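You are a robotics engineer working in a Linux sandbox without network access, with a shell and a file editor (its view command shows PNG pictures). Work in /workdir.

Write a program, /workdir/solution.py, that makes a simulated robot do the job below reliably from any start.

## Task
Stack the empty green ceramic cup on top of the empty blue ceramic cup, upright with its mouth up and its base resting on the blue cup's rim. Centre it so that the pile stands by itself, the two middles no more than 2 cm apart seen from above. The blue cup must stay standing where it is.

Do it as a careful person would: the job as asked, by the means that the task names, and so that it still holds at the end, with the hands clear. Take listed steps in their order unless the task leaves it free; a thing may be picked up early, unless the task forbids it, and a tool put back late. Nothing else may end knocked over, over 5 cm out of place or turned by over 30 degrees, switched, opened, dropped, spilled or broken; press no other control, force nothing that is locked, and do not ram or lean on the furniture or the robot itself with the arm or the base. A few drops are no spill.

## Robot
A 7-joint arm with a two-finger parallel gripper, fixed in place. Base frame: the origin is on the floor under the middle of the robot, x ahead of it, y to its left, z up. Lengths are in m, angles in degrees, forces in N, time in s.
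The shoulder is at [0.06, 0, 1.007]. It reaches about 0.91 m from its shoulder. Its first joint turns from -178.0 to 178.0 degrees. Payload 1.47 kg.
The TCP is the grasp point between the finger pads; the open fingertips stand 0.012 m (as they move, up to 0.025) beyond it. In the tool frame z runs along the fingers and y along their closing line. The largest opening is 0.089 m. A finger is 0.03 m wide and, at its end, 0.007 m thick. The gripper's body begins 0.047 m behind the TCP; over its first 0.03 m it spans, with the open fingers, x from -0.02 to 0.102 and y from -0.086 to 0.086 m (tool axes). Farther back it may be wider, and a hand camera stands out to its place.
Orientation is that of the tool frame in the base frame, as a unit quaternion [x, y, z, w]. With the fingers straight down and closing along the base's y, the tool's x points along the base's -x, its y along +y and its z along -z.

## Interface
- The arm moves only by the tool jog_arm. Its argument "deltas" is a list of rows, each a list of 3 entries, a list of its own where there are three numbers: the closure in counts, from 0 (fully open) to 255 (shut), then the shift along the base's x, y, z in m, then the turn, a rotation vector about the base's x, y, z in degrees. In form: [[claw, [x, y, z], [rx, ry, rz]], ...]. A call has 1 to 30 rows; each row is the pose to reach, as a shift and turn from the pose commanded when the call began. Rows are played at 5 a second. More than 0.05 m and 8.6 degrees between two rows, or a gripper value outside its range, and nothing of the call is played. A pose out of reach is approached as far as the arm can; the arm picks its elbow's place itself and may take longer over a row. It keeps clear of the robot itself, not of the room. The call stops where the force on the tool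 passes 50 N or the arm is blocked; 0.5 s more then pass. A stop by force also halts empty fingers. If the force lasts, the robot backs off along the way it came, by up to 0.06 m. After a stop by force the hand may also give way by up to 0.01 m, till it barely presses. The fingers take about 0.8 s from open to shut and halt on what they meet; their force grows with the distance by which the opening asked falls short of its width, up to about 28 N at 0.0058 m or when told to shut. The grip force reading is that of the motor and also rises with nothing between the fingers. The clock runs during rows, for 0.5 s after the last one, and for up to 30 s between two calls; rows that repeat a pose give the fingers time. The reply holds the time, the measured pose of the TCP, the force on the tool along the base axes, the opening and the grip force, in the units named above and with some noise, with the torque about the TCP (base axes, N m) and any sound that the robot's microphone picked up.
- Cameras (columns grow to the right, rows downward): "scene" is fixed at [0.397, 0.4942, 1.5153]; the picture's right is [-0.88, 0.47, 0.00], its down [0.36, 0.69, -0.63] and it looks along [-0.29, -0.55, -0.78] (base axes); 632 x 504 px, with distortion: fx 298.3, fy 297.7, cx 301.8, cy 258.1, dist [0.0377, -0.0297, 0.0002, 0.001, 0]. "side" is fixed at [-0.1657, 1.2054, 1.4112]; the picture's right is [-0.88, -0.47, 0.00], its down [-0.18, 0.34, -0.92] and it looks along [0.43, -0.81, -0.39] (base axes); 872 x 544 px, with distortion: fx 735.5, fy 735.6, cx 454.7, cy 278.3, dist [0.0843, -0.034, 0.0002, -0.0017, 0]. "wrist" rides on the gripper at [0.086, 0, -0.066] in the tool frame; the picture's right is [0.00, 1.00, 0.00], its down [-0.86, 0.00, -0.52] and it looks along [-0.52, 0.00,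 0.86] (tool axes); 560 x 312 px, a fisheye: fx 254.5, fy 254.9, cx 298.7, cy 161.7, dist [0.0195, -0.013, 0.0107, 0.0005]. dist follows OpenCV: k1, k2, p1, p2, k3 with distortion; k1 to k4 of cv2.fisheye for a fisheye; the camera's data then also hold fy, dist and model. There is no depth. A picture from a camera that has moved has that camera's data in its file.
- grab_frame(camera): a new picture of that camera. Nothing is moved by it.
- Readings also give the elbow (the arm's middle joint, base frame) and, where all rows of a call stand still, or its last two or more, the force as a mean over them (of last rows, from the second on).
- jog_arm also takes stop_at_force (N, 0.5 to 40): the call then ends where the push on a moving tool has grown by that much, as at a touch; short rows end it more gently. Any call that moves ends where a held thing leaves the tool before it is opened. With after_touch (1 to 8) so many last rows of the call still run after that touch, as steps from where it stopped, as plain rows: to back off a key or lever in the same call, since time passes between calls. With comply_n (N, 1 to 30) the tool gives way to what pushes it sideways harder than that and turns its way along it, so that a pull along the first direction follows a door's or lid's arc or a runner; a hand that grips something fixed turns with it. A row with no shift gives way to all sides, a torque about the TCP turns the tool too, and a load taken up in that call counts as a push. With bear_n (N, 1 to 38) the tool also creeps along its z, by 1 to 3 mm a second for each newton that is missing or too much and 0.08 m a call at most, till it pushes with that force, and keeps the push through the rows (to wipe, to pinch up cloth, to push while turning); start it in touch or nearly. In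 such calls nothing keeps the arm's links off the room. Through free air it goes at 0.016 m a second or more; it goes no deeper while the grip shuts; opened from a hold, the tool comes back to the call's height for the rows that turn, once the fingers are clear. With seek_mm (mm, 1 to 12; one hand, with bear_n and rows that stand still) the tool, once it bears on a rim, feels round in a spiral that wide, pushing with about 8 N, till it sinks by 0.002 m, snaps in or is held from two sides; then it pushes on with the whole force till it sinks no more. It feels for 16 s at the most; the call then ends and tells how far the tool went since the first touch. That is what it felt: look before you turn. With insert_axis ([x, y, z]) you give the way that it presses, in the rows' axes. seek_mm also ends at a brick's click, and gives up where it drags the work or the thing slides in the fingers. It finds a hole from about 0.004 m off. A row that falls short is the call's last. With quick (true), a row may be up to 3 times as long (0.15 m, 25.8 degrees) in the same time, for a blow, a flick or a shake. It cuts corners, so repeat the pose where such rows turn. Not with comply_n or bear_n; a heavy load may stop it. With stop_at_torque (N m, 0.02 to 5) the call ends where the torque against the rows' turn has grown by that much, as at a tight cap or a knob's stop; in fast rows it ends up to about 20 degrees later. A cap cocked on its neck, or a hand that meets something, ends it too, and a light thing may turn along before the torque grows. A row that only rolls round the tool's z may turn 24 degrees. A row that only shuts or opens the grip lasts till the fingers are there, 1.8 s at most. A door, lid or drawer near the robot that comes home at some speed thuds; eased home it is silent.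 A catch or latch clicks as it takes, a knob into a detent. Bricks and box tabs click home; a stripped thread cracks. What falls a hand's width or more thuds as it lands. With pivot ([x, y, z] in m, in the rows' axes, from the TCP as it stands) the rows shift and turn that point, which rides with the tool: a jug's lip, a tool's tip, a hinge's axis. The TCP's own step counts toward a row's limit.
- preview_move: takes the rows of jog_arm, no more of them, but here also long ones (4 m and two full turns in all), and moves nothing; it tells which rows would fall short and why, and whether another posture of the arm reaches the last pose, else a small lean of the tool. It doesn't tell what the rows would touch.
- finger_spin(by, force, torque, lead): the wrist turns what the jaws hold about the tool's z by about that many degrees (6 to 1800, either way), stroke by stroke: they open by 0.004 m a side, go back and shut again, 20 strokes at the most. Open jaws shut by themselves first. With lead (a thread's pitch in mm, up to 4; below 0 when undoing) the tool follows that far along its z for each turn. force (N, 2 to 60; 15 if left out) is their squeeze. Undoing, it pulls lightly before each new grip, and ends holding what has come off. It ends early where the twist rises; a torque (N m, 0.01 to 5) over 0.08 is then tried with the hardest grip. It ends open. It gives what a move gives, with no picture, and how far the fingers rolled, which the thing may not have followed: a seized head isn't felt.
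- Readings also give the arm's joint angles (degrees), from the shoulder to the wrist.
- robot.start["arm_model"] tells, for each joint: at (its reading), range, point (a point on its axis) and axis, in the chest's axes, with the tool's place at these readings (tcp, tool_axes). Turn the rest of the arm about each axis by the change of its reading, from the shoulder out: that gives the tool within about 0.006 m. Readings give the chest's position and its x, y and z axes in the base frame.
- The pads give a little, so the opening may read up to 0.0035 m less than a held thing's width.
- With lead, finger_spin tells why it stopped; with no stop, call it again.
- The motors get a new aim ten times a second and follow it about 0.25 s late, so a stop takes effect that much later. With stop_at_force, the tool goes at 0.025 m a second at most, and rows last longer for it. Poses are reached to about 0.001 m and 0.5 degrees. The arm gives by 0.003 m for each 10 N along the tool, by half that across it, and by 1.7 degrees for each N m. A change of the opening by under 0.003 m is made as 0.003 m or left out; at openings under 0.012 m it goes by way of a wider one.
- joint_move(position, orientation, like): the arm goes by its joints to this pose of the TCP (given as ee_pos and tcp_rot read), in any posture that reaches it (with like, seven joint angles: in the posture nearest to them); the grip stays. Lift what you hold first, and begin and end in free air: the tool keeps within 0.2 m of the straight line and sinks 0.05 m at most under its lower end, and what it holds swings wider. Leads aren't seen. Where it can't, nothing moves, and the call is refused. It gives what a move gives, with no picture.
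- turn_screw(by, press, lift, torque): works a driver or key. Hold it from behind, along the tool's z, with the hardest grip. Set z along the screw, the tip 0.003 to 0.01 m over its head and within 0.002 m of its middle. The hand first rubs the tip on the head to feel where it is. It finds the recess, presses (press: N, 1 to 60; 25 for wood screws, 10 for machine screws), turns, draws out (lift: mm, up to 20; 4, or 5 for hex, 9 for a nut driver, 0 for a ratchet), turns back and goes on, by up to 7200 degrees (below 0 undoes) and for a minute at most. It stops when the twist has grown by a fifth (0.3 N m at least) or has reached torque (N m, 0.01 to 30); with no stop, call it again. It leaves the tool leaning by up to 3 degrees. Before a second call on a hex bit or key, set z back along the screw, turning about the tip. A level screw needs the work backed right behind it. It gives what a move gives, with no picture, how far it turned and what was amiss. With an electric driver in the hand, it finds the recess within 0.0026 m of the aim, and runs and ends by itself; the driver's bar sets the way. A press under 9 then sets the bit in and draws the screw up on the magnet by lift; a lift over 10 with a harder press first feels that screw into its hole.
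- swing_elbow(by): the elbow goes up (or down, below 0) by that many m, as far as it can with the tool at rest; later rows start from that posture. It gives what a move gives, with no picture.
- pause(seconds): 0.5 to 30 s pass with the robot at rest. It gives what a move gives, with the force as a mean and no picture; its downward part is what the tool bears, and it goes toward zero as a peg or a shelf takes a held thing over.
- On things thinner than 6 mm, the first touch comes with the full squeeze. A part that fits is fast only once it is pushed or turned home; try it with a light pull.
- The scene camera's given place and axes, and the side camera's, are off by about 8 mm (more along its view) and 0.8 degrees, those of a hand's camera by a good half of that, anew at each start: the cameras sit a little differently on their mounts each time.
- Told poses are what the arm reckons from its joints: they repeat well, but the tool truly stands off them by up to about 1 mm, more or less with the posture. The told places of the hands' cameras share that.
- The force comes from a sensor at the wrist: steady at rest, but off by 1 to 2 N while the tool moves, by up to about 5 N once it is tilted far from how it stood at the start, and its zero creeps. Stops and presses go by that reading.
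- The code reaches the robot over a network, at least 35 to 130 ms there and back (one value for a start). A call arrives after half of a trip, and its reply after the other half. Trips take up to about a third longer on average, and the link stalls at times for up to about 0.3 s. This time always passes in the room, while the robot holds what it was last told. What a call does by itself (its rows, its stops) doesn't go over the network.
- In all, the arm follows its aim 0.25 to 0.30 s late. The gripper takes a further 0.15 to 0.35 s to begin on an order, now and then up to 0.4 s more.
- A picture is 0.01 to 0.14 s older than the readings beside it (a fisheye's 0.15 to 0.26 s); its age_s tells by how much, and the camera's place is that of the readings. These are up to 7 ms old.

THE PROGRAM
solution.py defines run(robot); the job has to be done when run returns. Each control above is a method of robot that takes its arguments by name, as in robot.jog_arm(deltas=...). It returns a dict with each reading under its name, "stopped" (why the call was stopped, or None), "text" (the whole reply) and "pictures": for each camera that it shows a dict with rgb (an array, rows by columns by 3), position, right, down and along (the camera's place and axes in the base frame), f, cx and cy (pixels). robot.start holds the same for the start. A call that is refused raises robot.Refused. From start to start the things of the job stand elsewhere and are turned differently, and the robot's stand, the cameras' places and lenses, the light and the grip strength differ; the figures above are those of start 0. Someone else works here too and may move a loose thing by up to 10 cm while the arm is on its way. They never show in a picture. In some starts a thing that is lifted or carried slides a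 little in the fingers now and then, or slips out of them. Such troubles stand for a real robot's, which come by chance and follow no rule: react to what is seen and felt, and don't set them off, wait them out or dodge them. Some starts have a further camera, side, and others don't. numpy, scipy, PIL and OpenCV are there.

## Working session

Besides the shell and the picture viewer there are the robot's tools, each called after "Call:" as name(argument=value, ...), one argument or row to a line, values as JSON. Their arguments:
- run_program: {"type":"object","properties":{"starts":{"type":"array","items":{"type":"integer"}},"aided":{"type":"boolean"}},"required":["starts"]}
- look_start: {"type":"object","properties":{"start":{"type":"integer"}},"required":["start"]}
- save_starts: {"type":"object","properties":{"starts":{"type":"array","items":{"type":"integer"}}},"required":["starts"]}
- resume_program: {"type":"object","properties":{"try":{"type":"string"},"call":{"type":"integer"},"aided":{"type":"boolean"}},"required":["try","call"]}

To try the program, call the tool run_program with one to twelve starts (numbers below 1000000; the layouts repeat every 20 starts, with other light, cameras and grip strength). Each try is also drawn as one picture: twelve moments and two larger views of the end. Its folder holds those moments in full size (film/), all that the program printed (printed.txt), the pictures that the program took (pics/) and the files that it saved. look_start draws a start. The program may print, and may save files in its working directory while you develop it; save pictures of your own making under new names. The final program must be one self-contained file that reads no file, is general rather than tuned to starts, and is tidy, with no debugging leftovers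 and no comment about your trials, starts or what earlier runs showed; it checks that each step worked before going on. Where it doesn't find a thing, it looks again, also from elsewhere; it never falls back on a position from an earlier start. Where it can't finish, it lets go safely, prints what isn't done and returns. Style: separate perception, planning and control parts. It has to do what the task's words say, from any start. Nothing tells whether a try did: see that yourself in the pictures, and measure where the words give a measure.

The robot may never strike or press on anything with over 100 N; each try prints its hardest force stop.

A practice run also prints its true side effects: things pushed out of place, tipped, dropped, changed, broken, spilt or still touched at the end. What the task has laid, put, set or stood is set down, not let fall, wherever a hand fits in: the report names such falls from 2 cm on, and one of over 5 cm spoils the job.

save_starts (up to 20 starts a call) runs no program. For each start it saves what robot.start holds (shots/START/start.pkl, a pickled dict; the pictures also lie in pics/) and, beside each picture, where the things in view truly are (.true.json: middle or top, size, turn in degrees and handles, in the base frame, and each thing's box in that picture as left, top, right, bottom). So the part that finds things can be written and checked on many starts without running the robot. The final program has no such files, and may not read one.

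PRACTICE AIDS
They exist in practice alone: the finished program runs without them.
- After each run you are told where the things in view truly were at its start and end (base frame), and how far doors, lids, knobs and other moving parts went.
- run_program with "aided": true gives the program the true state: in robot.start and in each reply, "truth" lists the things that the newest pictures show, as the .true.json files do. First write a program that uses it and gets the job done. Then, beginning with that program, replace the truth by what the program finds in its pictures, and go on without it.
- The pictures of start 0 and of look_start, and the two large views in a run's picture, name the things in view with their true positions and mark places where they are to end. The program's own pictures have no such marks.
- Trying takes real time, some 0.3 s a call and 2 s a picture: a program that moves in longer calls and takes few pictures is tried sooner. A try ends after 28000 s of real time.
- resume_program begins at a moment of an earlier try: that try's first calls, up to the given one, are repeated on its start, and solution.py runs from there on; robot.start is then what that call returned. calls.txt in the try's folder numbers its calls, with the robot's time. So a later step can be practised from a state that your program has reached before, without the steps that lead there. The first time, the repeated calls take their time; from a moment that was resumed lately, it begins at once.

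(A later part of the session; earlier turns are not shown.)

View /tmp/m.png

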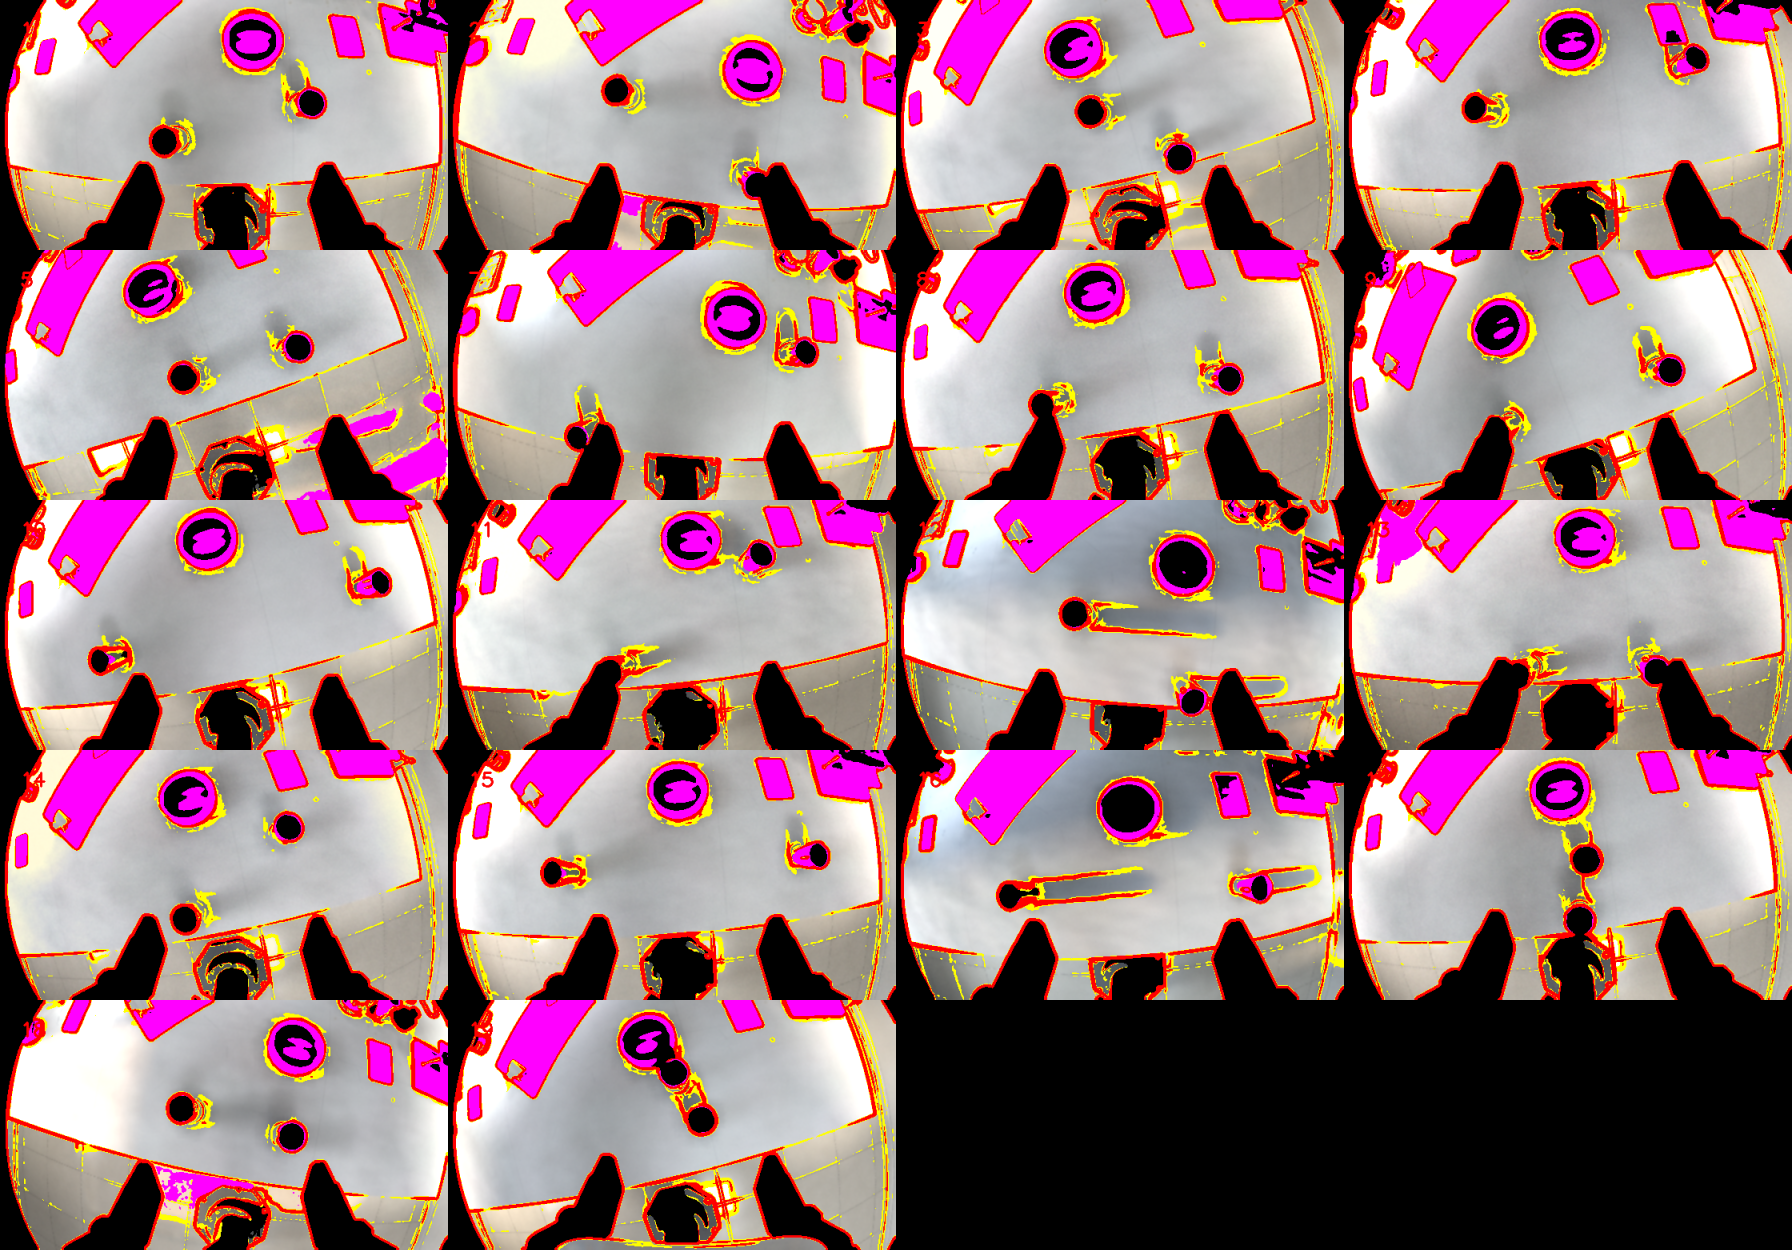

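```bash
cd /workdir; cat > dev/main.py <<'E'
"""Stack the green cup on the blue cup.

The wrist camera finds both cups and is calibrated on the green one. The hand takes that cup from
above, leaning outward for reach, carries it close over bare table, raises it beside the blue cup
and lowers it onto the rim until it is felt to rest. Its seat in the fingers is measured all the way.
"""
import copy
from dataclasses import dataclass

import cv2
import numpy as np
from scipy import ndimage
from scipy.optimize import least_squares
from scipy.spatial.transform import Rotation

UP = np.array([0.0, 0.0, 1.0])

# The robot (m). The wrist is given as its distance behind the TCP and its offset from the tool's axis.
SHOULDER = np.array([0.06, 0.0, 1.007])
WRIST_BEHIND, WRIST_ASIDE, WRIST_REACH = 0.247, 0.076, 0.635
CAMERA_ON_TOOL = np.array([0.086, 0.0, -0.066])
CAMERA_PITCH = 31.0
OPEN, SHUT = 0, 255

# The cups (m). The table's nominal height only guides the first search; the true one is measured.
CUP_RADIUS, CUP_HEIGHT = 0.027, 0.085
NOMINAL_TABLE = 0.76

# The circles that a cup shows from above, as (radius, depth below the mouth), and the weight of each.
OUTER, LIP, FLOOR = range(3)
CIRCLES = np.array([[0.0268, 0.0015], [0.0231, 0.001], [0.0226, 0.0785]])
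TRUST = np.array([1.0, 0.5, 1.0])
MIN_SUPPORT = 0.55

# The handling (m).
GRIP_DEPTH = 0.025
TABLE_GAP = 0.02
RIM_GAP = 0.018
STAND_OFF = 0.085
MAX_SLIDE, MAX_SWING = 0.012, 8.0
SEAT_TOLERANCE = 0.004
PILE_TOLERANCE = 0.01
ATTEMPTS = 8


def unit(v):
    return v / np.maximum(np.linalg.norm(v, axis=-1, keepdims=True), 1e-12)


def ramp(x, zero, one):
    return np.clip((x - zero) / (one - zero), 0, 1)


def grid(*ranges):
    return np.stack(np.meshgrid(*ranges, indexing="ij"), axis=-1).reshape(-1, len(ranges))


def apart(a, b):
    """Distance seen from above."""
    return np.linalg.norm((a - b)[..., :2], axis=-1)


def at_level(point, z):
    return np.array([point[0], point[1], z])


def angle_between(a, b):
    return np.degrees(np.arccos(np.clip(a @ b, -1, 1)))


@dataclass
class Cup:
    """Pose of a cup: the middle of its mouth, and the unit axis from its base to its mouth."""
    mouth: np.ndarray
    axis: np.ndarray

    @property
    def base(self):
        return self.mouth - CUP_HEIGHT * self.axis


# ======================================================================================= perception

class View:
    """A picture with the model of its camera, balanced to white and read for one cup's colour."""

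    def __init__(self, picture, colour):
        self.position = np.array(picture["position"], float)
        self.axes = np.array([picture[key] for key in ("right", "down", "along")], float)
        self.focal = np.array([picture["f"], picture.get("fy", picture["f"])])
        self.centre = np.array([picture["cx"], picture["cy"]])
        self.dist = np.r_[picture.get("dist", []), np.zeros(5)][:5]
        self.fisheye = picture.get("model") == "fisheye"
        self.colour = colour

        rgb = np.asarray(picture["rgb"], np.float32)
        unclipped = rgb[rgb.max(axis=2) < 254][::7]
        level = unclipped.mean(axis=1)
        white = np.median(unclipped[level >= np.percentile(level, 45)], axis=0)
        self.rgb = cv2.GaussianBlur(rgb, (0, 0), 0.8) / np.maximum(white, 1)
        self.shade = self.rgb.mean(axis=2)
        r, g, b = self.rgb.transpose(2, 0, 1)
        self.tint = (g - (r + b) / 2) / (g + 0.1) if colour == "green" else 0.5 * (b - r) / (b + 0.1)
        smooth, around = cv2.blur(self.tint, (3, 3)), np.ones((7, 7))
        self.near_tint = ramp(cv2.dilate(smooth, around), 0.04, 0.1)
        self.near_plain = ramp(cv2.erode(smooth, around), 0.11, 0.06)

    def mounted(self, mount):
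        """The same picture with the camera shifted by mount[:3] and turned by mount[3:]."""
        view = copy.copy(self)
        view.position = self.position + mount[:3] @ self.axes
        view.axes = Rotation.from_rotvec(mount[3:]).as_matrix().T @ self.axes
        return view

    def local(self, points):
        return (points - self.position) @ self.axes.T

    def project(self, points):
        """Pixels of points in the base frame; far outside the picture for points out of view."""
        local, k = self.local(points), self.dist
        xy, depth = local[..., :2], local[..., 2:]
        angle = np.arctan2(np.linalg.norm(xy, axis=-1, keepdims=True), depth)
        if self.fisheye:
            a2 = angle ** 2
            plane = unit(xy) * angle * (1 + a2 * (k[0] + a2 * (k[1] + a2 * (k[2] + a2 * k[3]))))
        else:
            plane = xy / np.maximum(depth, 1e-3)
            r2 = (plane ** 2).sum(axis=-1, keepdims=True)
            plane = plane * (1 + r2 * (k[0] + r2 * (k[1] + r2 * k[4])))
        return np.where(angle < (1.3 if self.fisheye else 1.0), plane * self.focal + self.centre, -1e3)

    def shows(self, pixels, margin=1):
        size = np.array(self.shade.shape[::-1])
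        return ((pixels >= margin) & (pixels <= size - 1 - margin)).all(axis=-1)

    def glaze(self):
        """Per pixel, from 0 to 1, how much it looks like the cup's glaze."""
        r, g, b = self.rgb.transpose(2, 0, 1)
        if self.colour == "green":
            hue = ramp((g - np.maximum(r, b)) / (g + 0.05), 0.03, 0.12) * ramp(b / (g + 0.02), 0.2, 0.35)
            return hue * ramp((b - r) / (g + 0.05), 0.25, 0.15) * ramp(g, 1.1, 0.9)
        hue = ramp((b - r) / (b + 0.05), 0.15, 0.35) * ramp((b - g) / (b + 0.05), 0.05, 0.14)
        return hue * ramp(b, 0.85, 0.65)


def sample(image, pixels):
    return ndimage.map_coordinates(image, [pixels[..., 1], pixels[..., 0]], order=1, mode="nearest")


def spokes(axis, count):
    """Unit vectors spread evenly round an axis that is not level, or round each of several."""
    first = unit(np.cross(axis, [1.0, 0.0, 0.0]))
    second = np.cross(axis, first)
    turn = np.linspace(0, 2 * np.pi, count, endpoint=False)[:, None]
    return first[..., None, :] * np.cos(turn) + second[..., None, :] * np.sin(turn)


def circle_points(mouth, axis, count):
    """Points on the circles of one cup or of several, indexed [circle, ..., point, xyz]."""
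    around = spokes(axis, count)
    return np.array([(mouth - depth * axis)[..., None, :] + radius * around for radius, depth in CIRCLES])


def outline(view, mouth, axis, count):
    """Pixels of the circles, their outward normals in the picture, and which of them are visible."""
    points = circle_points(mouth, axis, count)
    pixels = view.project(points)
    tangent = np.roll(pixels, 1, axis=-2) - np.roll(pixels, -1, axis=-2)
    normals = unit(np.stack([tangent[..., 1], -tangent[..., 0]], axis=-1))
    visible = view.shows(pixels, 3)
    floor, eye = points[FLOOR] - mouth[..., None, :], (view.position - mouth)[..., None, :]
    above, below = np.abs((eye * axis[..., None, :]).sum(axis=-1, keepdims=True)), CIRCLES[FLOOR, 1]
    through_mouth = floor + (eye - floor) * below / (below + above)
    visible[FLOOR] &= np.linalg.norm(through_mouth, axis=-1) < CIRCLES[LIP, 0] - 0.001
    return pixels, normals, visible


def contrast(view, pixels, offset):
    """Edge strength across points of the circles.

    Outward, the picture brightens at each circle; the tint fades at lip and rim and sets in round the floor.
    """
    inner, outer = sample(view.shade, pixels - offset), sample(view.shade, pixels + offset)
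    brighter = (outer - inner) / (0.15 + (outer + inner) / 2)
    brighter[OUTER] = np.maximum(outer - inner, 0)[OUTER]
    paler = sample(view.tint, pixels - offset) - sample(view.tint, pixels + offset)
    paler[FLOOR] *= -1
    strength = (brighter + 2.5 * paler) * sample(view.near_tint, pixels)
    strength[OUTER] *= sample(view.near_plain, pixels[OUTER])
    return strength


class Edges:
    """The edges that a picture shows within some pixels of the circles of a supposed cup."""
    COUNT = 72

    def __init__(self, view, cup, reach):
        self.view = view
        pixels, self.normals, self.visible = outline(view, cup.mouth, cup.axis, self.COUNT)
        steps = np.arange(-reach, reach + 0.01, 0.25)
        normals = self.normals[..., None, :]
        rise = contrast(view, pixels[..., None, :] + steps[:, None] * normals, 0.75 * normals)
        peaks = rise * (rise >= ndimage.maximum_filter1d(rise, 3))
        peaks[..., [0, -1]] = 0
        best = (peaks * np.exp(-0.5 * (steps / reach) ** 2)).argmax(axis=-1)
        strength = np.take_along_axis(peaks, best[..., None], axis=-1)[..., 0]
        self.pixels = pixels + steps[best][..., None] * self.normals
        self.weight = self.visible * ramp(strength, 0.02, 0.15) * TRUST[:, None]

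    def misfit(self, cup):
        """How far, in pixels, the circles of this cup lie from the edges."""
        pixels = self.view.project(circle_points(cup.mouth, cup.axis, self.COUNT))
        return ((pixels - self.pixels) * self.normals).sum(axis=-1)

    def support(self, cup):
        """The share of the visible circles that lies on an edge."""
        on_edge = (np.abs(self.misfit(cup)) < 1.0) & (self.weight > 0.05)
        return on_edge.sum() / max(self.visible.sum(), self.COUNT)


def fit_cup(view, cup, free_axis=False):
    """Pull a supposed cup onto the edges in the picture; gives the cup and its support."""
    def varied(x):
        return Cup(cup.mouth + 0.001 * x[:3], unit(cup.axis + 0.01 * free_axis * x[3:] @ spokes(cup.axis, 4)[:2]))

    for reach in (4.0, 4.0, 3.0, 2.0, 1.5):
        edges = Edges(view, cup, reach)
        best = least_squares(lambda x: np.r_[(edges.weight * edges.misfit(varied(x)))[edges.visible], 0.1 * x],
                             np.zeros(5), loss="cauchy", f_scale=reach / 4, max_nfev=10)
        cup = varied(best.x)
    return cup, edges.support(cup)


def best_match(view, mouths, axes, blur):
    """Of many supposed cups, the one whose circles lie best on edges, to within `blur` pixels."""
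    pixels, normals, visible = outline(view, mouths, axes, 32)
    evidence = np.tanh(contrast(view, pixels, blur * normals) / 0.5) * visible
    best = (TRUST @ (evidence.sum(axis=2) / np.maximum(visible.sum(axis=2), 16))).argmax()
    return Cup(mouths[best], axes[best])


def spot_cup(view, level):
    """The place within reach where the picture best shows a cup's mouth at about this level, or None."""
    span = np.arange(-0.92, 0.92, 0.005)
    mouths = grid(SHOULDER[0] + span, span, [level])
    mouths = mouths[apart(mouths, SHOULDER) < 0.92]
    pixels = view.project(mouths)
    mouths = mouths[view.shows(pixels) & (sample(view.rgb[..., 1], pixels) < 0.7)]
    glaze, ring = view.glaze(), spokes(UP, 16)
    inside = view.project(mouths[:, None] + 0.75 * CUP_RADIUS * ring)
    filled = (sample(glaze, inside) * view.shows(inside)).mean(axis=1)
    outside = sample(glaze, view.project(mouths[:, None] + 1.3 * CUP_RADIUS * ring))
    clear_of_wall = unit(mouths[:, :2] - view.position[:2]) @ ring[:, :2].T > -0.3
    scores = filled - (outside * clear_of_wall).sum(axis=1) / clear_of_wall.sum(axis=1)
    return mouths[scores.argmax()] if len(scores) and scores.max() > 0.65 else None


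def measure_standing(view, level, free_axis=False):
    """The pose of an upright cup whose mouth is at about this level, or None."""
    mouth = spot_cup(view, level)
    if mouth is None:
        return None
    for blur, count, depth in ((4.0, 4, 0.2), (1.5, 3, 0.06)):
        distance, sight = np.linalg.norm(mouth - view.position), unit(mouth - view.position)
        span = np.arange(-count, count + 1) * blur / view.focal[0]
        shifts = distance * grid(span, span, np.linspace(-depth, depth, 9))
        mouths = mouth + shifts[:, :2] @ spokes(sight, 4)[:2] + shifts[:, 2:] * sight
        mouth = best_match(view, mouths, np.tile(UP, (len(mouths), 1)), blur).mouth
    cup, support = fit_cup(view, Cup(mouth, UP), free_axis)
    return cup if support >= MIN_SUPPORT else None


def measure_held(view, expected, closing):
    """The pose of the cup between the fingers, or None. It may have slid, or swung about the closing line."""
    fits = [fit_cup(view, expected, free_axis=True)]
    cup = expected
    for blur, step, swing, downward in ((4.0, 0.002, 4.0, 0.05), (1.5, 0.0007, 1.2, 0.003)):
        sideways = np.cross(closing, cup.axis)
        tries = grid(np.arange(-5, 6) * step, np.arange(-2 * step, downward, 1.5 * step),
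                     np.radians(np.arange(-5, 6) * swing))
        mouths = cup.mouth + tries[:, :1] * sideways - tries[:, 1:2] * cup.axis
        cup = best_match(view, mouths, np.cos(tries[:, 2:]) * cup.axis + np.sin(tries[:, 2:]) * sideways, blur)
    fits.append(fit_cup(view, cup, free_axis=True))
    cup, support = max(fits, key=lambda fit: fit[1])
    return cup if support >= MIN_SUPPORT else None


def on_level(view, point, level):
    """Where the line of sight to a point meets a known level."""
    sight = point - view.position
    return view.position + sight * (level - view.position[2]) / sight[2]


def fit_mount(sightings):
    """The shift and turn of the wrist camera on its mount, from (view, cup) pairs of one standing cup."""
    spread = np.array([0.003, 0.003, 0.007, 0.005, 0.005, 0.005])
    origin = sightings[0][1].mouth

    def residuals(x):
        parts = [x[:6]]
        for view, cup in sightings:
            true = view.mounted(x[:6] * spread)
            parts.append((true.local(origin + 0.001 * x[6:]) - view.local(cup.mouth)) / [0.0005, 0.0005, 0.004])
            if angle_between(view.axes[2], -UP) < 10:
                parts.append((true.axes @ UP - view.axes @ cup.axis) / 0.003)
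        return np.concatenate(parts)

    return least_squares(residuals, np.zeros(9)).x[:6] * spread


class TableMap:
    """How far each place on the table is from anything but bare table, the two cups left aside."""
    CELL, HALF = 0.004, 0.6

    def __init__(self, view, cups):
        rgb = cv2.GaussianBlur(view.rgb, (0, 0), 1.0)
        coloured = np.linalg.norm(rgb - view.shade[..., None], axis=2) / (view.shade + 0.1) > 0.2
        edged = np.hypot(*np.gradient(np.log(rgb + 0.1), axis=(0, 1))).max(axis=2) > 0.08
        clutter = (coloured | edged | (view.shade < 0.3)).astype(np.uint8)
        for mouth in cups:
            ring = 1.35 * CUP_RADIUS * spokes(UP, 16)
            body = view.project(np.vstack([mouth + ring, mouth - CUP_HEIGHT * UP + ring]))
            cv2.fillConvexPoly(clutter, cv2.convexHull(body.round().astype(np.int32)), 0)
        middle = np.mean(cups, axis=0) - CUP_HEIGHT * UP
        span = np.arange(-self.HALF, self.HALF, self.CELL)
        pixels = view.project(middle + grid(span, span, [0.0]))
        bare = view.shows(pixels) & (sample(clutter.astype(np.float32), pixels) < 0.5)
        self.corner = middle[:2] - self.HALF
        self.distance = ndimage.distance_transform_edt(bare.reshape(len(span), -1)) * self.CELL

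    def clearance(self, points):
        return ndimage.map_coordinates(self.distance, ((points[:, :2] - self.corner) / self.CELL).T, order=1)


# ========================================================================================= planning

def bearing(point, origin=SHOULDER):
    """Direction of a point seen from above, in degrees from the base's x."""
    return np.degrees(np.arctan2(point[1] - origin[1], point[0] - origin[0]))


def toward(heading):
    return np.array([np.cos(np.radians(heading)), np.sin(np.radians(heading)), 0.0])


def hand_rotation(heading, tilt):
    """Fingers down and leaning by `tilt` toward `heading`, closing level, with the camera ahead."""
    return Rotation.from_euler("ZY", [heading, -tilt], degrees=True) * Rotation.from_euler("x", 180, degrees=True)


def reachable(position, rotation):
    along = rotation.apply([0, 0, 1.0])
    arm = position - WRIST_BEHIND * along - SHOULDER
    across = np.linalg.norm(np.cross(arm, along))
    return np.hypot(across - WRIST_ASIDE, arm @ along) < WRIST_REACH


def camera_pose(target, distance, swivel=0.0, tilt=CAMERA_PITCH):
    """The hand's pose that has the target in the middle of the picture; by default from straight above."""
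    heading = bearing(target) + swivel
    rotation = hand_rotation(heading, tilt)
    sight = hand_rotation(heading, tilt - CAMERA_PITCH).apply([0, 0, 1.0])
    return target - distance * sight - rotation.apply(CAMERA_ON_TOOL), rotation


def overview_pose(place):
    """High over a place on the table, with the picture pitched so that the fingers hide none of it."""
    above = SHOULDER + toward(bearing(place)) * np.clip(apart(place, SHOULDER), 0.45, 0.66)
    rotation = hand_rotation(bearing(place), CAMERA_PITCH - 13)
    return at_level(above, place[2] + 0.42) - rotation.apply(CAMERA_ON_TOOL), rotation


def search_places(facing, level):
    """Places to look over when the cups' whereabouts are unknown, nearest first."""
    headings = sorted(np.arange(-100, 101, 40), key=lambda heading: abs(heading - facing))
    return [at_level(SHOULDER + radius * toward(heading), level) for radius in (0.56, 0.66) for heading in headings]


def calibration_poses(mouth):
    """Views of a cup that differ by a swivel and by a tilt, which together show the camera's offset."""
    swivels = [camera_pose(mouth, 0.2, swivel=swivel) for swivel in (70, 50, 30)]
    tilts = [camera_pose(mouth, 0.2, tilt=tilt) for tilt in (3, 58)]
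    return [next((pose for pose in poses if reachable(*pose)), poses[-1]) for poses in (swivels, tilts)]


def polyline(corners, step):
    """Points from the first corner to the last, at most `step` apart."""
    points = [corners[0]]
    for a, b in zip(corners, corners[1:]):
        points += list(np.linspace(a, b, int(np.ceil(apart(a, b) / step)) + 1)[1:])
    return np.array(points)


def plan_route(green, blue, table_map):
    """Corners of a way from the green cup to a stop beside the blue one, and whether it is all bare table."""
    if apart(green, blue) < STAND_OFF + 0.01:
        return [green], True
    blue = at_level(blue, green[2])
    straight = [green, blue + STAND_OFF * unit(green - blue)]
    routes = [straight]
    aside = np.cross(UP, unit(blue - green))
    for share, offset in grid([0.25, 0.5, 0.75], np.arange(-0.14, 0.15, 0.02)):
        via = green + share * (blue - green) + offset * aside
        if apart(via, blue) > STAND_OFF + 0.02 and abs(offset) < 0.4 * apart(green, blue):
            routes.append([green, via, blue + STAND_OFF * unit(via - blue)])

    def cost(route):
        clearance = table_map.clearance(polyline(route, 0.005))
        length = apart(np.array(route[1:]), np.array(route[:-1])).sum() + 0.01 * len(route)
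        return length + 2.0 * np.maximum(CUP_RADIUS + 0.02 - clearance, 0).sum()

    best = min(routes, key=cost)
    clearance = table_map.clearance(polyline(best, 0.005))
    bare = clearance.min() > min(CUP_RADIUS + 0.004, clearance[0] - 0.005)
    return (best, True) if bare else (straight, False)


def finger_room(mouth, heading, neighbour):
    """The gap between the open fingers round one cup and another cup."""
    offset = neighbour - mouth
    ahead, aside = offset @ toward(heading), abs(offset @ toward(heading + 90))
    return np.hypot(max(abs(ahead + 0.01) - 0.035, 0), max(aside - 0.068, 0)) - CUP_RADIUS


@dataclass
class Plan:
    """How the cup is moved. A swivel is the hand's heading less the bearing of the cup in it."""
    tilt: float
    pick_swivel: float
    place_swivel: float
    route: list
    bare: bool


def plan_move(green, blue, table_map):
    """A way to take, carry and place the cup within the arm's reach, or None."""
    route, bare = plan_route(green, blue, table_map)
    arrival = (bearing(blue, route[-1]) - bearing(blue) + 180) % 360 - 180
    place_swivel = arrival - np.clip(arrival, -60, 60)  # keeps the blue cup in view from the stop
    grip, raised = -GRIP_DEPTH * UP, (CUP_HEIGHT - GRIP_DEPTH + RIM_GAP + MAX_SLIDE) * UP
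    for tilt in (30.0, 38.0, 46.0):
        if not all(reachable(mouth + raised, hand_rotation(bearing(mouth) + place_swivel, tilt))
                   for mouth in (route[-1], blue)):
            continue
        swivels = [swivel for swivel in np.r_[place_swivel, np.arange(-120, 121, 10)]
                   if reachable(green + grip + 0.07 * UP, hand_rotation(bearing(green) + swivel, tilt))]
        if swivels:
            pick_swivel = max(swivels, key=lambda swivel: (
                min(finger_room(green, bearing(green) + swivel, blue), 0.012), -abs(swivel - place_swivel)))
            return Plan(tilt, pick_swivel, place_swivel, route, bare)
    return None


def carrying_pose(held, base, swivel, tilt):
    """The hand's pose that has the held cup (given in the tool frame) upright with its base at a place."""
    rotation = hand_rotation(bearing(base) + swivel, tilt)
    rotation = Rotation.align_vectors([UP], [rotation.apply(held.axis)])[0] * rotation
    return base - rotation.apply(held.base), rotation


# ========================================================================================== control

class Setback(Exception):
    """A step did not work; the job is begun anew from what is then seen."""


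class Arm:
    """Moves to absolute poses, the grip, and the wrist camera."""

    def __init__(self, robot):
        self.robot, self.reading = robot, robot.start
        self.claw = OPEN

    @property
    def position(self):
        return np.array(self.reading["ee_pos"], float)

    @property
    def rotation(self):
        return Rotation.from_quat(self.reading["tcp_rot"])

    @property
    def width(self):
        return self.reading["gripper_width"]

    def to_tool(self, cup):
        return Cup(self.rotation.inv().apply(cup.mouth - self.position), self.rotation.inv().apply(cup.axis))

    def from_tool(self, cup):
        return Cup(self.position + self.rotation.apply(cup.mouth), self.rotation.apply(cup.axis))

    def picture(self):
        return self.robot.grab_frame(camera="wrist")["pictures"]["wrist"]

    def jog(self, shifts, turns, **options):
        """Play rows; tells whether the call ran to its end."""
        rows = [[self.claw, list(map(float, shift)), list(map(float, turn))] for shift, turn in zip(shifts, turns)]
        self.reading = self.robot.jog_arm(deltas=rows, **options)
        return not self.reading["stopped"]

    def grip(self, claw):
        self.claw = claw
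        self.jog(np.zeros((2, 3)), np.zeros((2, 3)))

    def move(self, position, rotation, speed=0.2):
        """Go straight to a pose, easing in and out."""
        for _ in range(3):
            shift, turn = position - self.position, (rotation * self.rotation.inv()).as_rotvec(degrees=True)
            count = int(1.5 * max(np.linalg.norm(shift) / (speed / 5), np.linalg.norm(turn) / 8.0)) + 1
            way = np.linspace(0, 1, min(count, 28) + 1)[1:]
            way = (way * way * (3 - 2 * way) * min(28 / count, 1))[:, None]
            way = np.vstack([way, way[-1], way[-1]])
            if not self.jog(way * shift, way * turn):
                raise Setback(f"a move ended early ({self.reading['stopped']})")
            if (np.linalg.norm(position - self.position) < 0.0025
                    and np.degrees((rotation * self.rotation.inv()).magnitude()) < 1.5):
                return
        raise Setback("the arm does not reach a pose")

    def rise_to(self, z):
        if self.position[2] < z - 0.005:
            self.move(at_level(self.position, z), self.rotation, speed=0.12)

    def lower(self, depth, force):
        """Go down slowly by `depth` at most; tells whether something was touched."""
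        steps = np.linspace(0, depth, min(int(depth / 0.004) + 1, 30) + 1)[1:, None]
        return not self.jog(-steps * UP, 0 * steps * UP, stop_at_force=force)

    def swing(self, position, rotation):
        """Go to a pose high in free air, in a posture with the elbow up."""
        try:
            self.reading = self.robot.joint_move(position=position.tolist(), orientation=rotation.as_quat().tolist(),
                                                 like=[float(bearing(position)), -10, 0, 105, 0, 60, 0])
        except self.robot.Refused:
            self.move(position, rotation)


class Job:
    """The steps of the job, each checked before the next."""

    def __init__(self, robot):
        self.arm = Arm(robot)
        self.mount = None
        self.level = NOMINAL_TABLE + CUP_HEIGHT  # of the mouth of a cup that stands on the table
        self.seen = {}  # where each cup's mouth was seen last
        self.held = self.first_hold = None  # the green cup in the tool frame, now and when taken
        self.refuge = None  # the last place on its way where the cup can be stood down
        for colour in ("green", "blue"):
            spots = [spot_cup(View(picture, colour), self.level) for picture in robot.start["pictures"].values()]
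            spots = [spot for spot in spots if spot is not None]
            if spots:
                self.seen[colour] = min(spots, key=lambda spot: apart(np.array(spots), spot).sum())

    def attempt(self):
        table_map = self.survey()
        green = self.inspect_green()
        plan = plan_move(green, self.seen["blue"], table_map)
        if plan is None:
            raise Setback("a cup is out of reach")
        self.take(green, plan.pick_swivel, plan.tilt)
        self.level, self.refuge = self.arm.from_tool(self.held).mouth[2], green
        self.carry(plan)
        blue = self.raise_beside_blue(plan)
        for _ in range(3):
            self.seat(blue, plan)
            top = self.inspect_pile(blue, plan)
            if apart(top.mouth, blue) < PILE_TOLERANCE and angle_between(top.axis, UP) < 4:
                self.withdraw(top, plan)
                return apart(top.mouth, blue)
            self.take(top.mouth, plan.place_swivel, plan.tilt)
        raise Setback("the green cup does not stay centred")

    def view(self, picture, colour):
        view = View(picture, colour)
        return view if self.mount is None else view.mounted(self.mount)

    def look_over(self, place):
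        """Look down on a place from high up; gives the view and the colours of the cups found in it."""
        self.arm.rise_to(self.level + 0.16)
        self.arm.swing(*overview_pose(place))
        picture, found = self.arm.picture(), set()
        for colour in ("green", "blue"):
            view = self.view(picture, colour)
            spot = spot_cup(view, self.level)
            if spot is not None:
                self.seen[colour] = spot
                found.add(colour)
        return view, found

    def survey(self):
        """Find both cups, searching round if need be, and map the table between them."""
        places = search_places(bearing(self.arm.position), self.level)
        if self.seen:
            places.insert(0, np.mean(list(self.seen.values()), axis=0))
        found = set()
        for place in places:
            view, new = self.look_over(place)
            found |= new
            if len(found) == 2:
                cups = list(self.seen.values())
                if apart(np.mean(cups, axis=0), place) > 0.06:
                    view, _ = self.look_over(np.mean(cups, axis=0))
                return TableMap(view, list(self.seen.values()))
        raise Setback(f"no standing {' or '.join(sorted({'green', 'blue'} - found))} cup is to be seen")

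    def sight_green(self, near, tolerance, free_axis=False):
        """Measure the standing green cup from here; it has to be about where it is expected."""
        view = self.view(self.arm.picture(), "green")
        cup = measure_standing(view, near[2], free_axis)
        if cup is None:
            raise Setback("the green cup is not seen standing where it was")
        self.seen["green"] = on_level(view, cup.mouth, self.level)
        if apart(cup.mouth, near) > tolerance:
            raise Setback("the green cup has moved")
        return view, cup

    def inspect_green(self):
        """Measure the green cup from above; the first time, calibrate the camera on it."""
        rough = self.seen["green"]
        above = camera_pose(rough, 0.2)
        self.arm.move(*above)
        view, cup = self.sight_green(rough, 0.04, free_axis=True)
        if self.mount is not None:
            return cup.mouth
        sightings = [(view, cup)]
        for pose in calibration_poses(cup.mouth):
            self.arm.move(*pose)
            sightings.append(self.sight_green(cup.mouth, 0.03, free_axis=len(sightings) == 1))
        self.arm.move(*above)
        view, cup = self.sight_green(cup.mouth, 0.002, free_axis=True)
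        self.mount = fit_mount(sightings + [(view, cup)])
        true = view.mounted(self.mount)
        mouth = true.position + view.local(cup.mouth) @ true.axes
        self.level = mouth[2]
        return mouth

    def measure_hold(self, expected):
        """The cup between the fingers as the camera sees it (or None), and the picture."""
        for _ in range(2):
            picture = self.arm.picture()
            cup = measure_held(self.view(picture, "green"), expected, self.arm.rotation.apply([0, 1.0, 0]))
            if cup is not None:
                break
        return cup, picture

    def take(self, mouth, swivel, tilt):
        """Grip the standing green cup just below its rim."""
        arm, rotation = self.arm, hand_rotation(bearing(mouth) + swivel, tilt)
        arm.move(mouth + 0.1 * UP, rotation)
        arm.move(mouth + 0.045 * UP, rotation, speed=0.1)
        mouth = self.sight_green(mouth, 0.015)[1].mouth
        if apart(mouth, arm.position) > 0.002:
            arm.move(mouth + 0.045 * UP, rotation, speed=0.05)
        if arm.lower(arm.position[2] - mouth[2] + GRIP_DEPTH, force=6):
            raise Setback("the fingers met something on the way down")
        cup, _ = self.measure_hold(Cup(mouth, UP))
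        if cup is None or apart(cup.mouth, arm.position) > 0.006:
            raise Setback("the green cup is not between the fingers")
        arm.grip(SHUT)
        self.held = self.first_hold = arm.to_tool(cup)
        self.check_hold()
        self.first_hold = self.held

    def check_hold(self):
        """Follow small slides of the cup in the fingers and refuse large ones; gives the picture."""
        if abs(self.arm.width - 2 * CUP_RADIUS) > 0.006:
            raise Setback("the green cup is not in the fingers")
        cup, picture = self.measure_hold(self.arm.from_tool(self.held))
        if cup is None:
            raise Setback("the green cup sits in the fingers in an unknown way")
        self.held = self.arm.to_tool(cup)
        if (np.linalg.norm(self.held.mouth - self.first_hold.mouth) > MAX_SLIDE
                or angle_between(self.held.axis, self.first_hold.axis) > MAX_SWING):
            raise Setback("the green cup has slid in the fingers")
        return picture

    def bring(self, place, gap, swivel, tilt, speed=0.12):
        """Bring the held cup's base to `gap` over the table at a place, and check the hold; gives the picture."""
        base = at_level(place, self.level - CUP_HEIGHT + gap)
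        self.arm.move(*carrying_pose(self.held, base, swivel, tilt), speed=speed)
        return self.check_hold()

    def carry(self, plan):
        """Carry the cup along the route: low where that is bare, so that a slip would be a short fall."""
        gap = TABLE_GAP if plan.bare else CUP_HEIGHT + RIM_GAP
        stops = polyline(plan.route, 0.1)
        swivels = np.linspace(plan.pick_swivel, plan.place_swivel, len(stops))
        for stop, swivel in zip(stops, swivels):
            picture = self.bring(stop, gap, swivel, plan.tilt)
            if plan.bare:
                self.refuge = stop
            blue = spot_cup(self.view(picture, "blue"), self.level)
            if blue is not None and apart(blue, self.seen["blue"]) > 0.03:
                self.seen["blue"] = blue
                raise Setback("the blue cup has moved")

    def raise_beside_blue(self, plan):
        """Lift the cup clear of the blue one's rim; gives the middle of that rim, measured from there."""
        picture = self.bring(plan.route[-1], CUP_HEIGHT + RIM_GAP, plan.place_swivel, plan.tilt)
        for _ in range(2):
            view = self.view(picture, "blue")
            cup = measure_standing(view, self.level)
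            if cup is not None and apart(cup.mouth, self.seen["blue"]) < 0.03:
                self.seen["blue"] = on_level(view, cup.mouth, self.level)
                return self.seen["blue"]
            picture = self.arm.picture()
        raise Setback("the blue cup is not seen standing where it was")

    def seat(self, blue, plan):
        """Lower the held cup onto the rim, and let go only once it is felt and seen to rest there."""
        for _ in range(4):
            self.bring(blue, CUP_HEIGHT + RIM_GAP, plan.place_swivel, plan.tilt)
            base = self.arm.from_tool(self.held).base
            if apart(base, blue) > SEAT_TOLERANCE / 2:
                continue
            touched = self.arm.lower(base[2] - blue[2] + 0.008, force=3)
            self.check_hold()
            base = self.arm.from_tool(self.held).base
            if touched and apart(base, blue) < SEAT_TOLERANCE and abs(base[2] - blue[2]) < SEAT_TOLERANCE:
                self.release()
                return
        raise Setback("the green cup does not come to rest on the rim")

    def release(self):
        """Open the fingers and take them up off the cup."""
        self.arm.grip(OPEN)
        self.held = None
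        self.arm.rise_to(self.arm.position[2] + 0.07)

    def inspect_pile(self, blue, plan):
        """The pose of the green cup, which has to stand one cup's height above the table."""
        mouth = blue + CUP_HEIGHT * UP
        self.arm.move(*camera_pose(mouth, 0.17, plan.place_swivel, plan.tilt))
        _, cup = self.sight_green(mouth, 0.03, free_axis=True)
        if abs(cup.mouth[2] - mouth[2]) > 0.015:
            raise Setback("the green cup is not on top of the blue one")
        return cup

    def withdraw(self, top, plan):
        """Take the hand well away from the pile."""
        away = 0.05 * UP - 0.1 * toward(bearing(top.mouth) + plan.place_swivel)
        self.arm.move(self.arm.position + away, self.arm.rotation)

    def let_go(self):
        """After a setback: stand the cup on the table if it is still held, and clear the hand."""
        arm = self.arm
        if arm.claw == SHUT:
            arm.grip(SHUT)
            if arm.width > 0.003:
                self.stand_down()
            else:
                arm.rise_to(self.level + 0.05)
            self.release()
        arm.rise_to(self.level + 0.1)

    def stand_down(self):
        """Level the held cup over the last bare place and lower it until the table bears it."""
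        arm, cup = self.arm, self.arm.from_tool(self.held)
        table = self.level - CUP_HEIGHT
        place = cup.base if self.refuge is None else self.refuge
        rotation = Rotation.align_vectors([UP], [cup.axis])[0] * arm.rotation
        base = at_level(place, max(cup.base[2], table + 0.004))
        arm.move(base - rotation.apply(self.held.base), rotation, speed=0.1)
        for _ in range(3):
            height = arm.from_tool(self.held).base[2] - table
            if height < -0.004 or (arm.lower(height + 0.01, force=3) and arm.pressing()):
                return


def run(robot):
    job = Job(robot)
    for _ in range(ATTEMPTS):
        try:
            offset = job.attempt()
        except (Setback, robot.Refused) as setback:
            print(f"Setback: {setback}.")
            try:
                job.let_go()
            except (Setback, robot.Refused) as trouble:
                print(f"While letting go: {trouble}.")
        else:
            print(f"Done: the green cup stands on the blue cup, {1000 * offset:.1f} mm off its middle.")
            return
    print("Not done: the green cup does not stand on the blue cup.")
E
python3 - <<'E'
s=open('/workdir/dev/main.py').read()
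s=s.replace('''            if height < -0.004 or (arm.lower(height + 0.01, force=3) and arm.pressing()):
                return
''','''            if height < SEAT_TOLERANCE:
                return
            arm.lower(height + 0.008, force=3)
''')
open('/workdir/dev/main.py','w').write(s)
E
cat > dev/tail.py <<'E'


# ---- development wrapper
_run = run


def run(robot):
    import pickle, sys
    log = [("start", robot.start, {k: v for k, v in robot.start.items() if k != "pictures"})]

    class Spy:
        Refused = robot.Refused
        start = robot.start

        def __getattr__(self, name):
            def call(**kw):
                rep = getattr(robot, name)(**kw)
                f, names = sys._getframe(1), []
                while f:
                    if f.f_code.co_qualname.startswith("Job."):
                        names.append(f.f_code.co_name)
                    f = f.f_back
                last = {k: v for k, v in rep.items() if k != "pictures"} if "ee_pos" in rep else log[-1][2]
                log.append(("/".join(names[::-1][1:]) or "/".join(names), dict(rep, call=name, args=kw), last))
                return rep
            return call

    jobs = []
    init = Job.__init__
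    Job.__init__ = lambda self, r: (jobs.append(self), init(self, r))[1]
    try:
        _run(Spy())
    finally:
        pickle.dump(log, open("log.pkl", "wb"))
        pickle.dump(jobs[0].mount, open("mount.pkl", "wb"))
E
cat > dev/build.sh <<'E'
cd /workdir; cat dev/main.py dev/tail.py > solution.py; python3 -m py_compile solution.py
E
sh dev/build.sh; cd dev; python3 - <<'E'
from main import *
print(hand_rotation(30,30).as_matrix().round(2))
for r in (0.75,0.78,0.8,0.82,0.84): print(r,reachable(np.array([0.06+r,0,0.935]),hand_rotation(0,30)))
print(camera_pose(np.array([0.6,0,0.845]),0.2), camera_pose(np.array([0.6,0,0.845]),0.2,tilt=3)[0],overview_pose(np.array([0.6,0,0.845]))[0])
E
```

```text
[[ 0.75  0.5   0.43]
 [ 0.43 -0.87  0.25]
 [ 0.5   0.   -0.87]]
0.75 True
0.78 True
0.8 True
0.82 False
0.84 False
(array([5.60276125e-01, 1.64102671e-17, 9.44133684e-01]), Rotation.from_matrix(array([[ 8.57167301e-01, -6.30739730e-17,  5.15038075e-01],
                            [ 6.16297582e-33, -1.00000000e+00, -1.22464680e-16],
                            [ 5.15038075e-01,  1.04972719e-16, -8.57167301e-01]]))) [6.11466346e-01 1.64102671e-17 9.51179077e-01] [ 5.38604261e-01 -8.08266887e-18  1.17565481e+00]
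```

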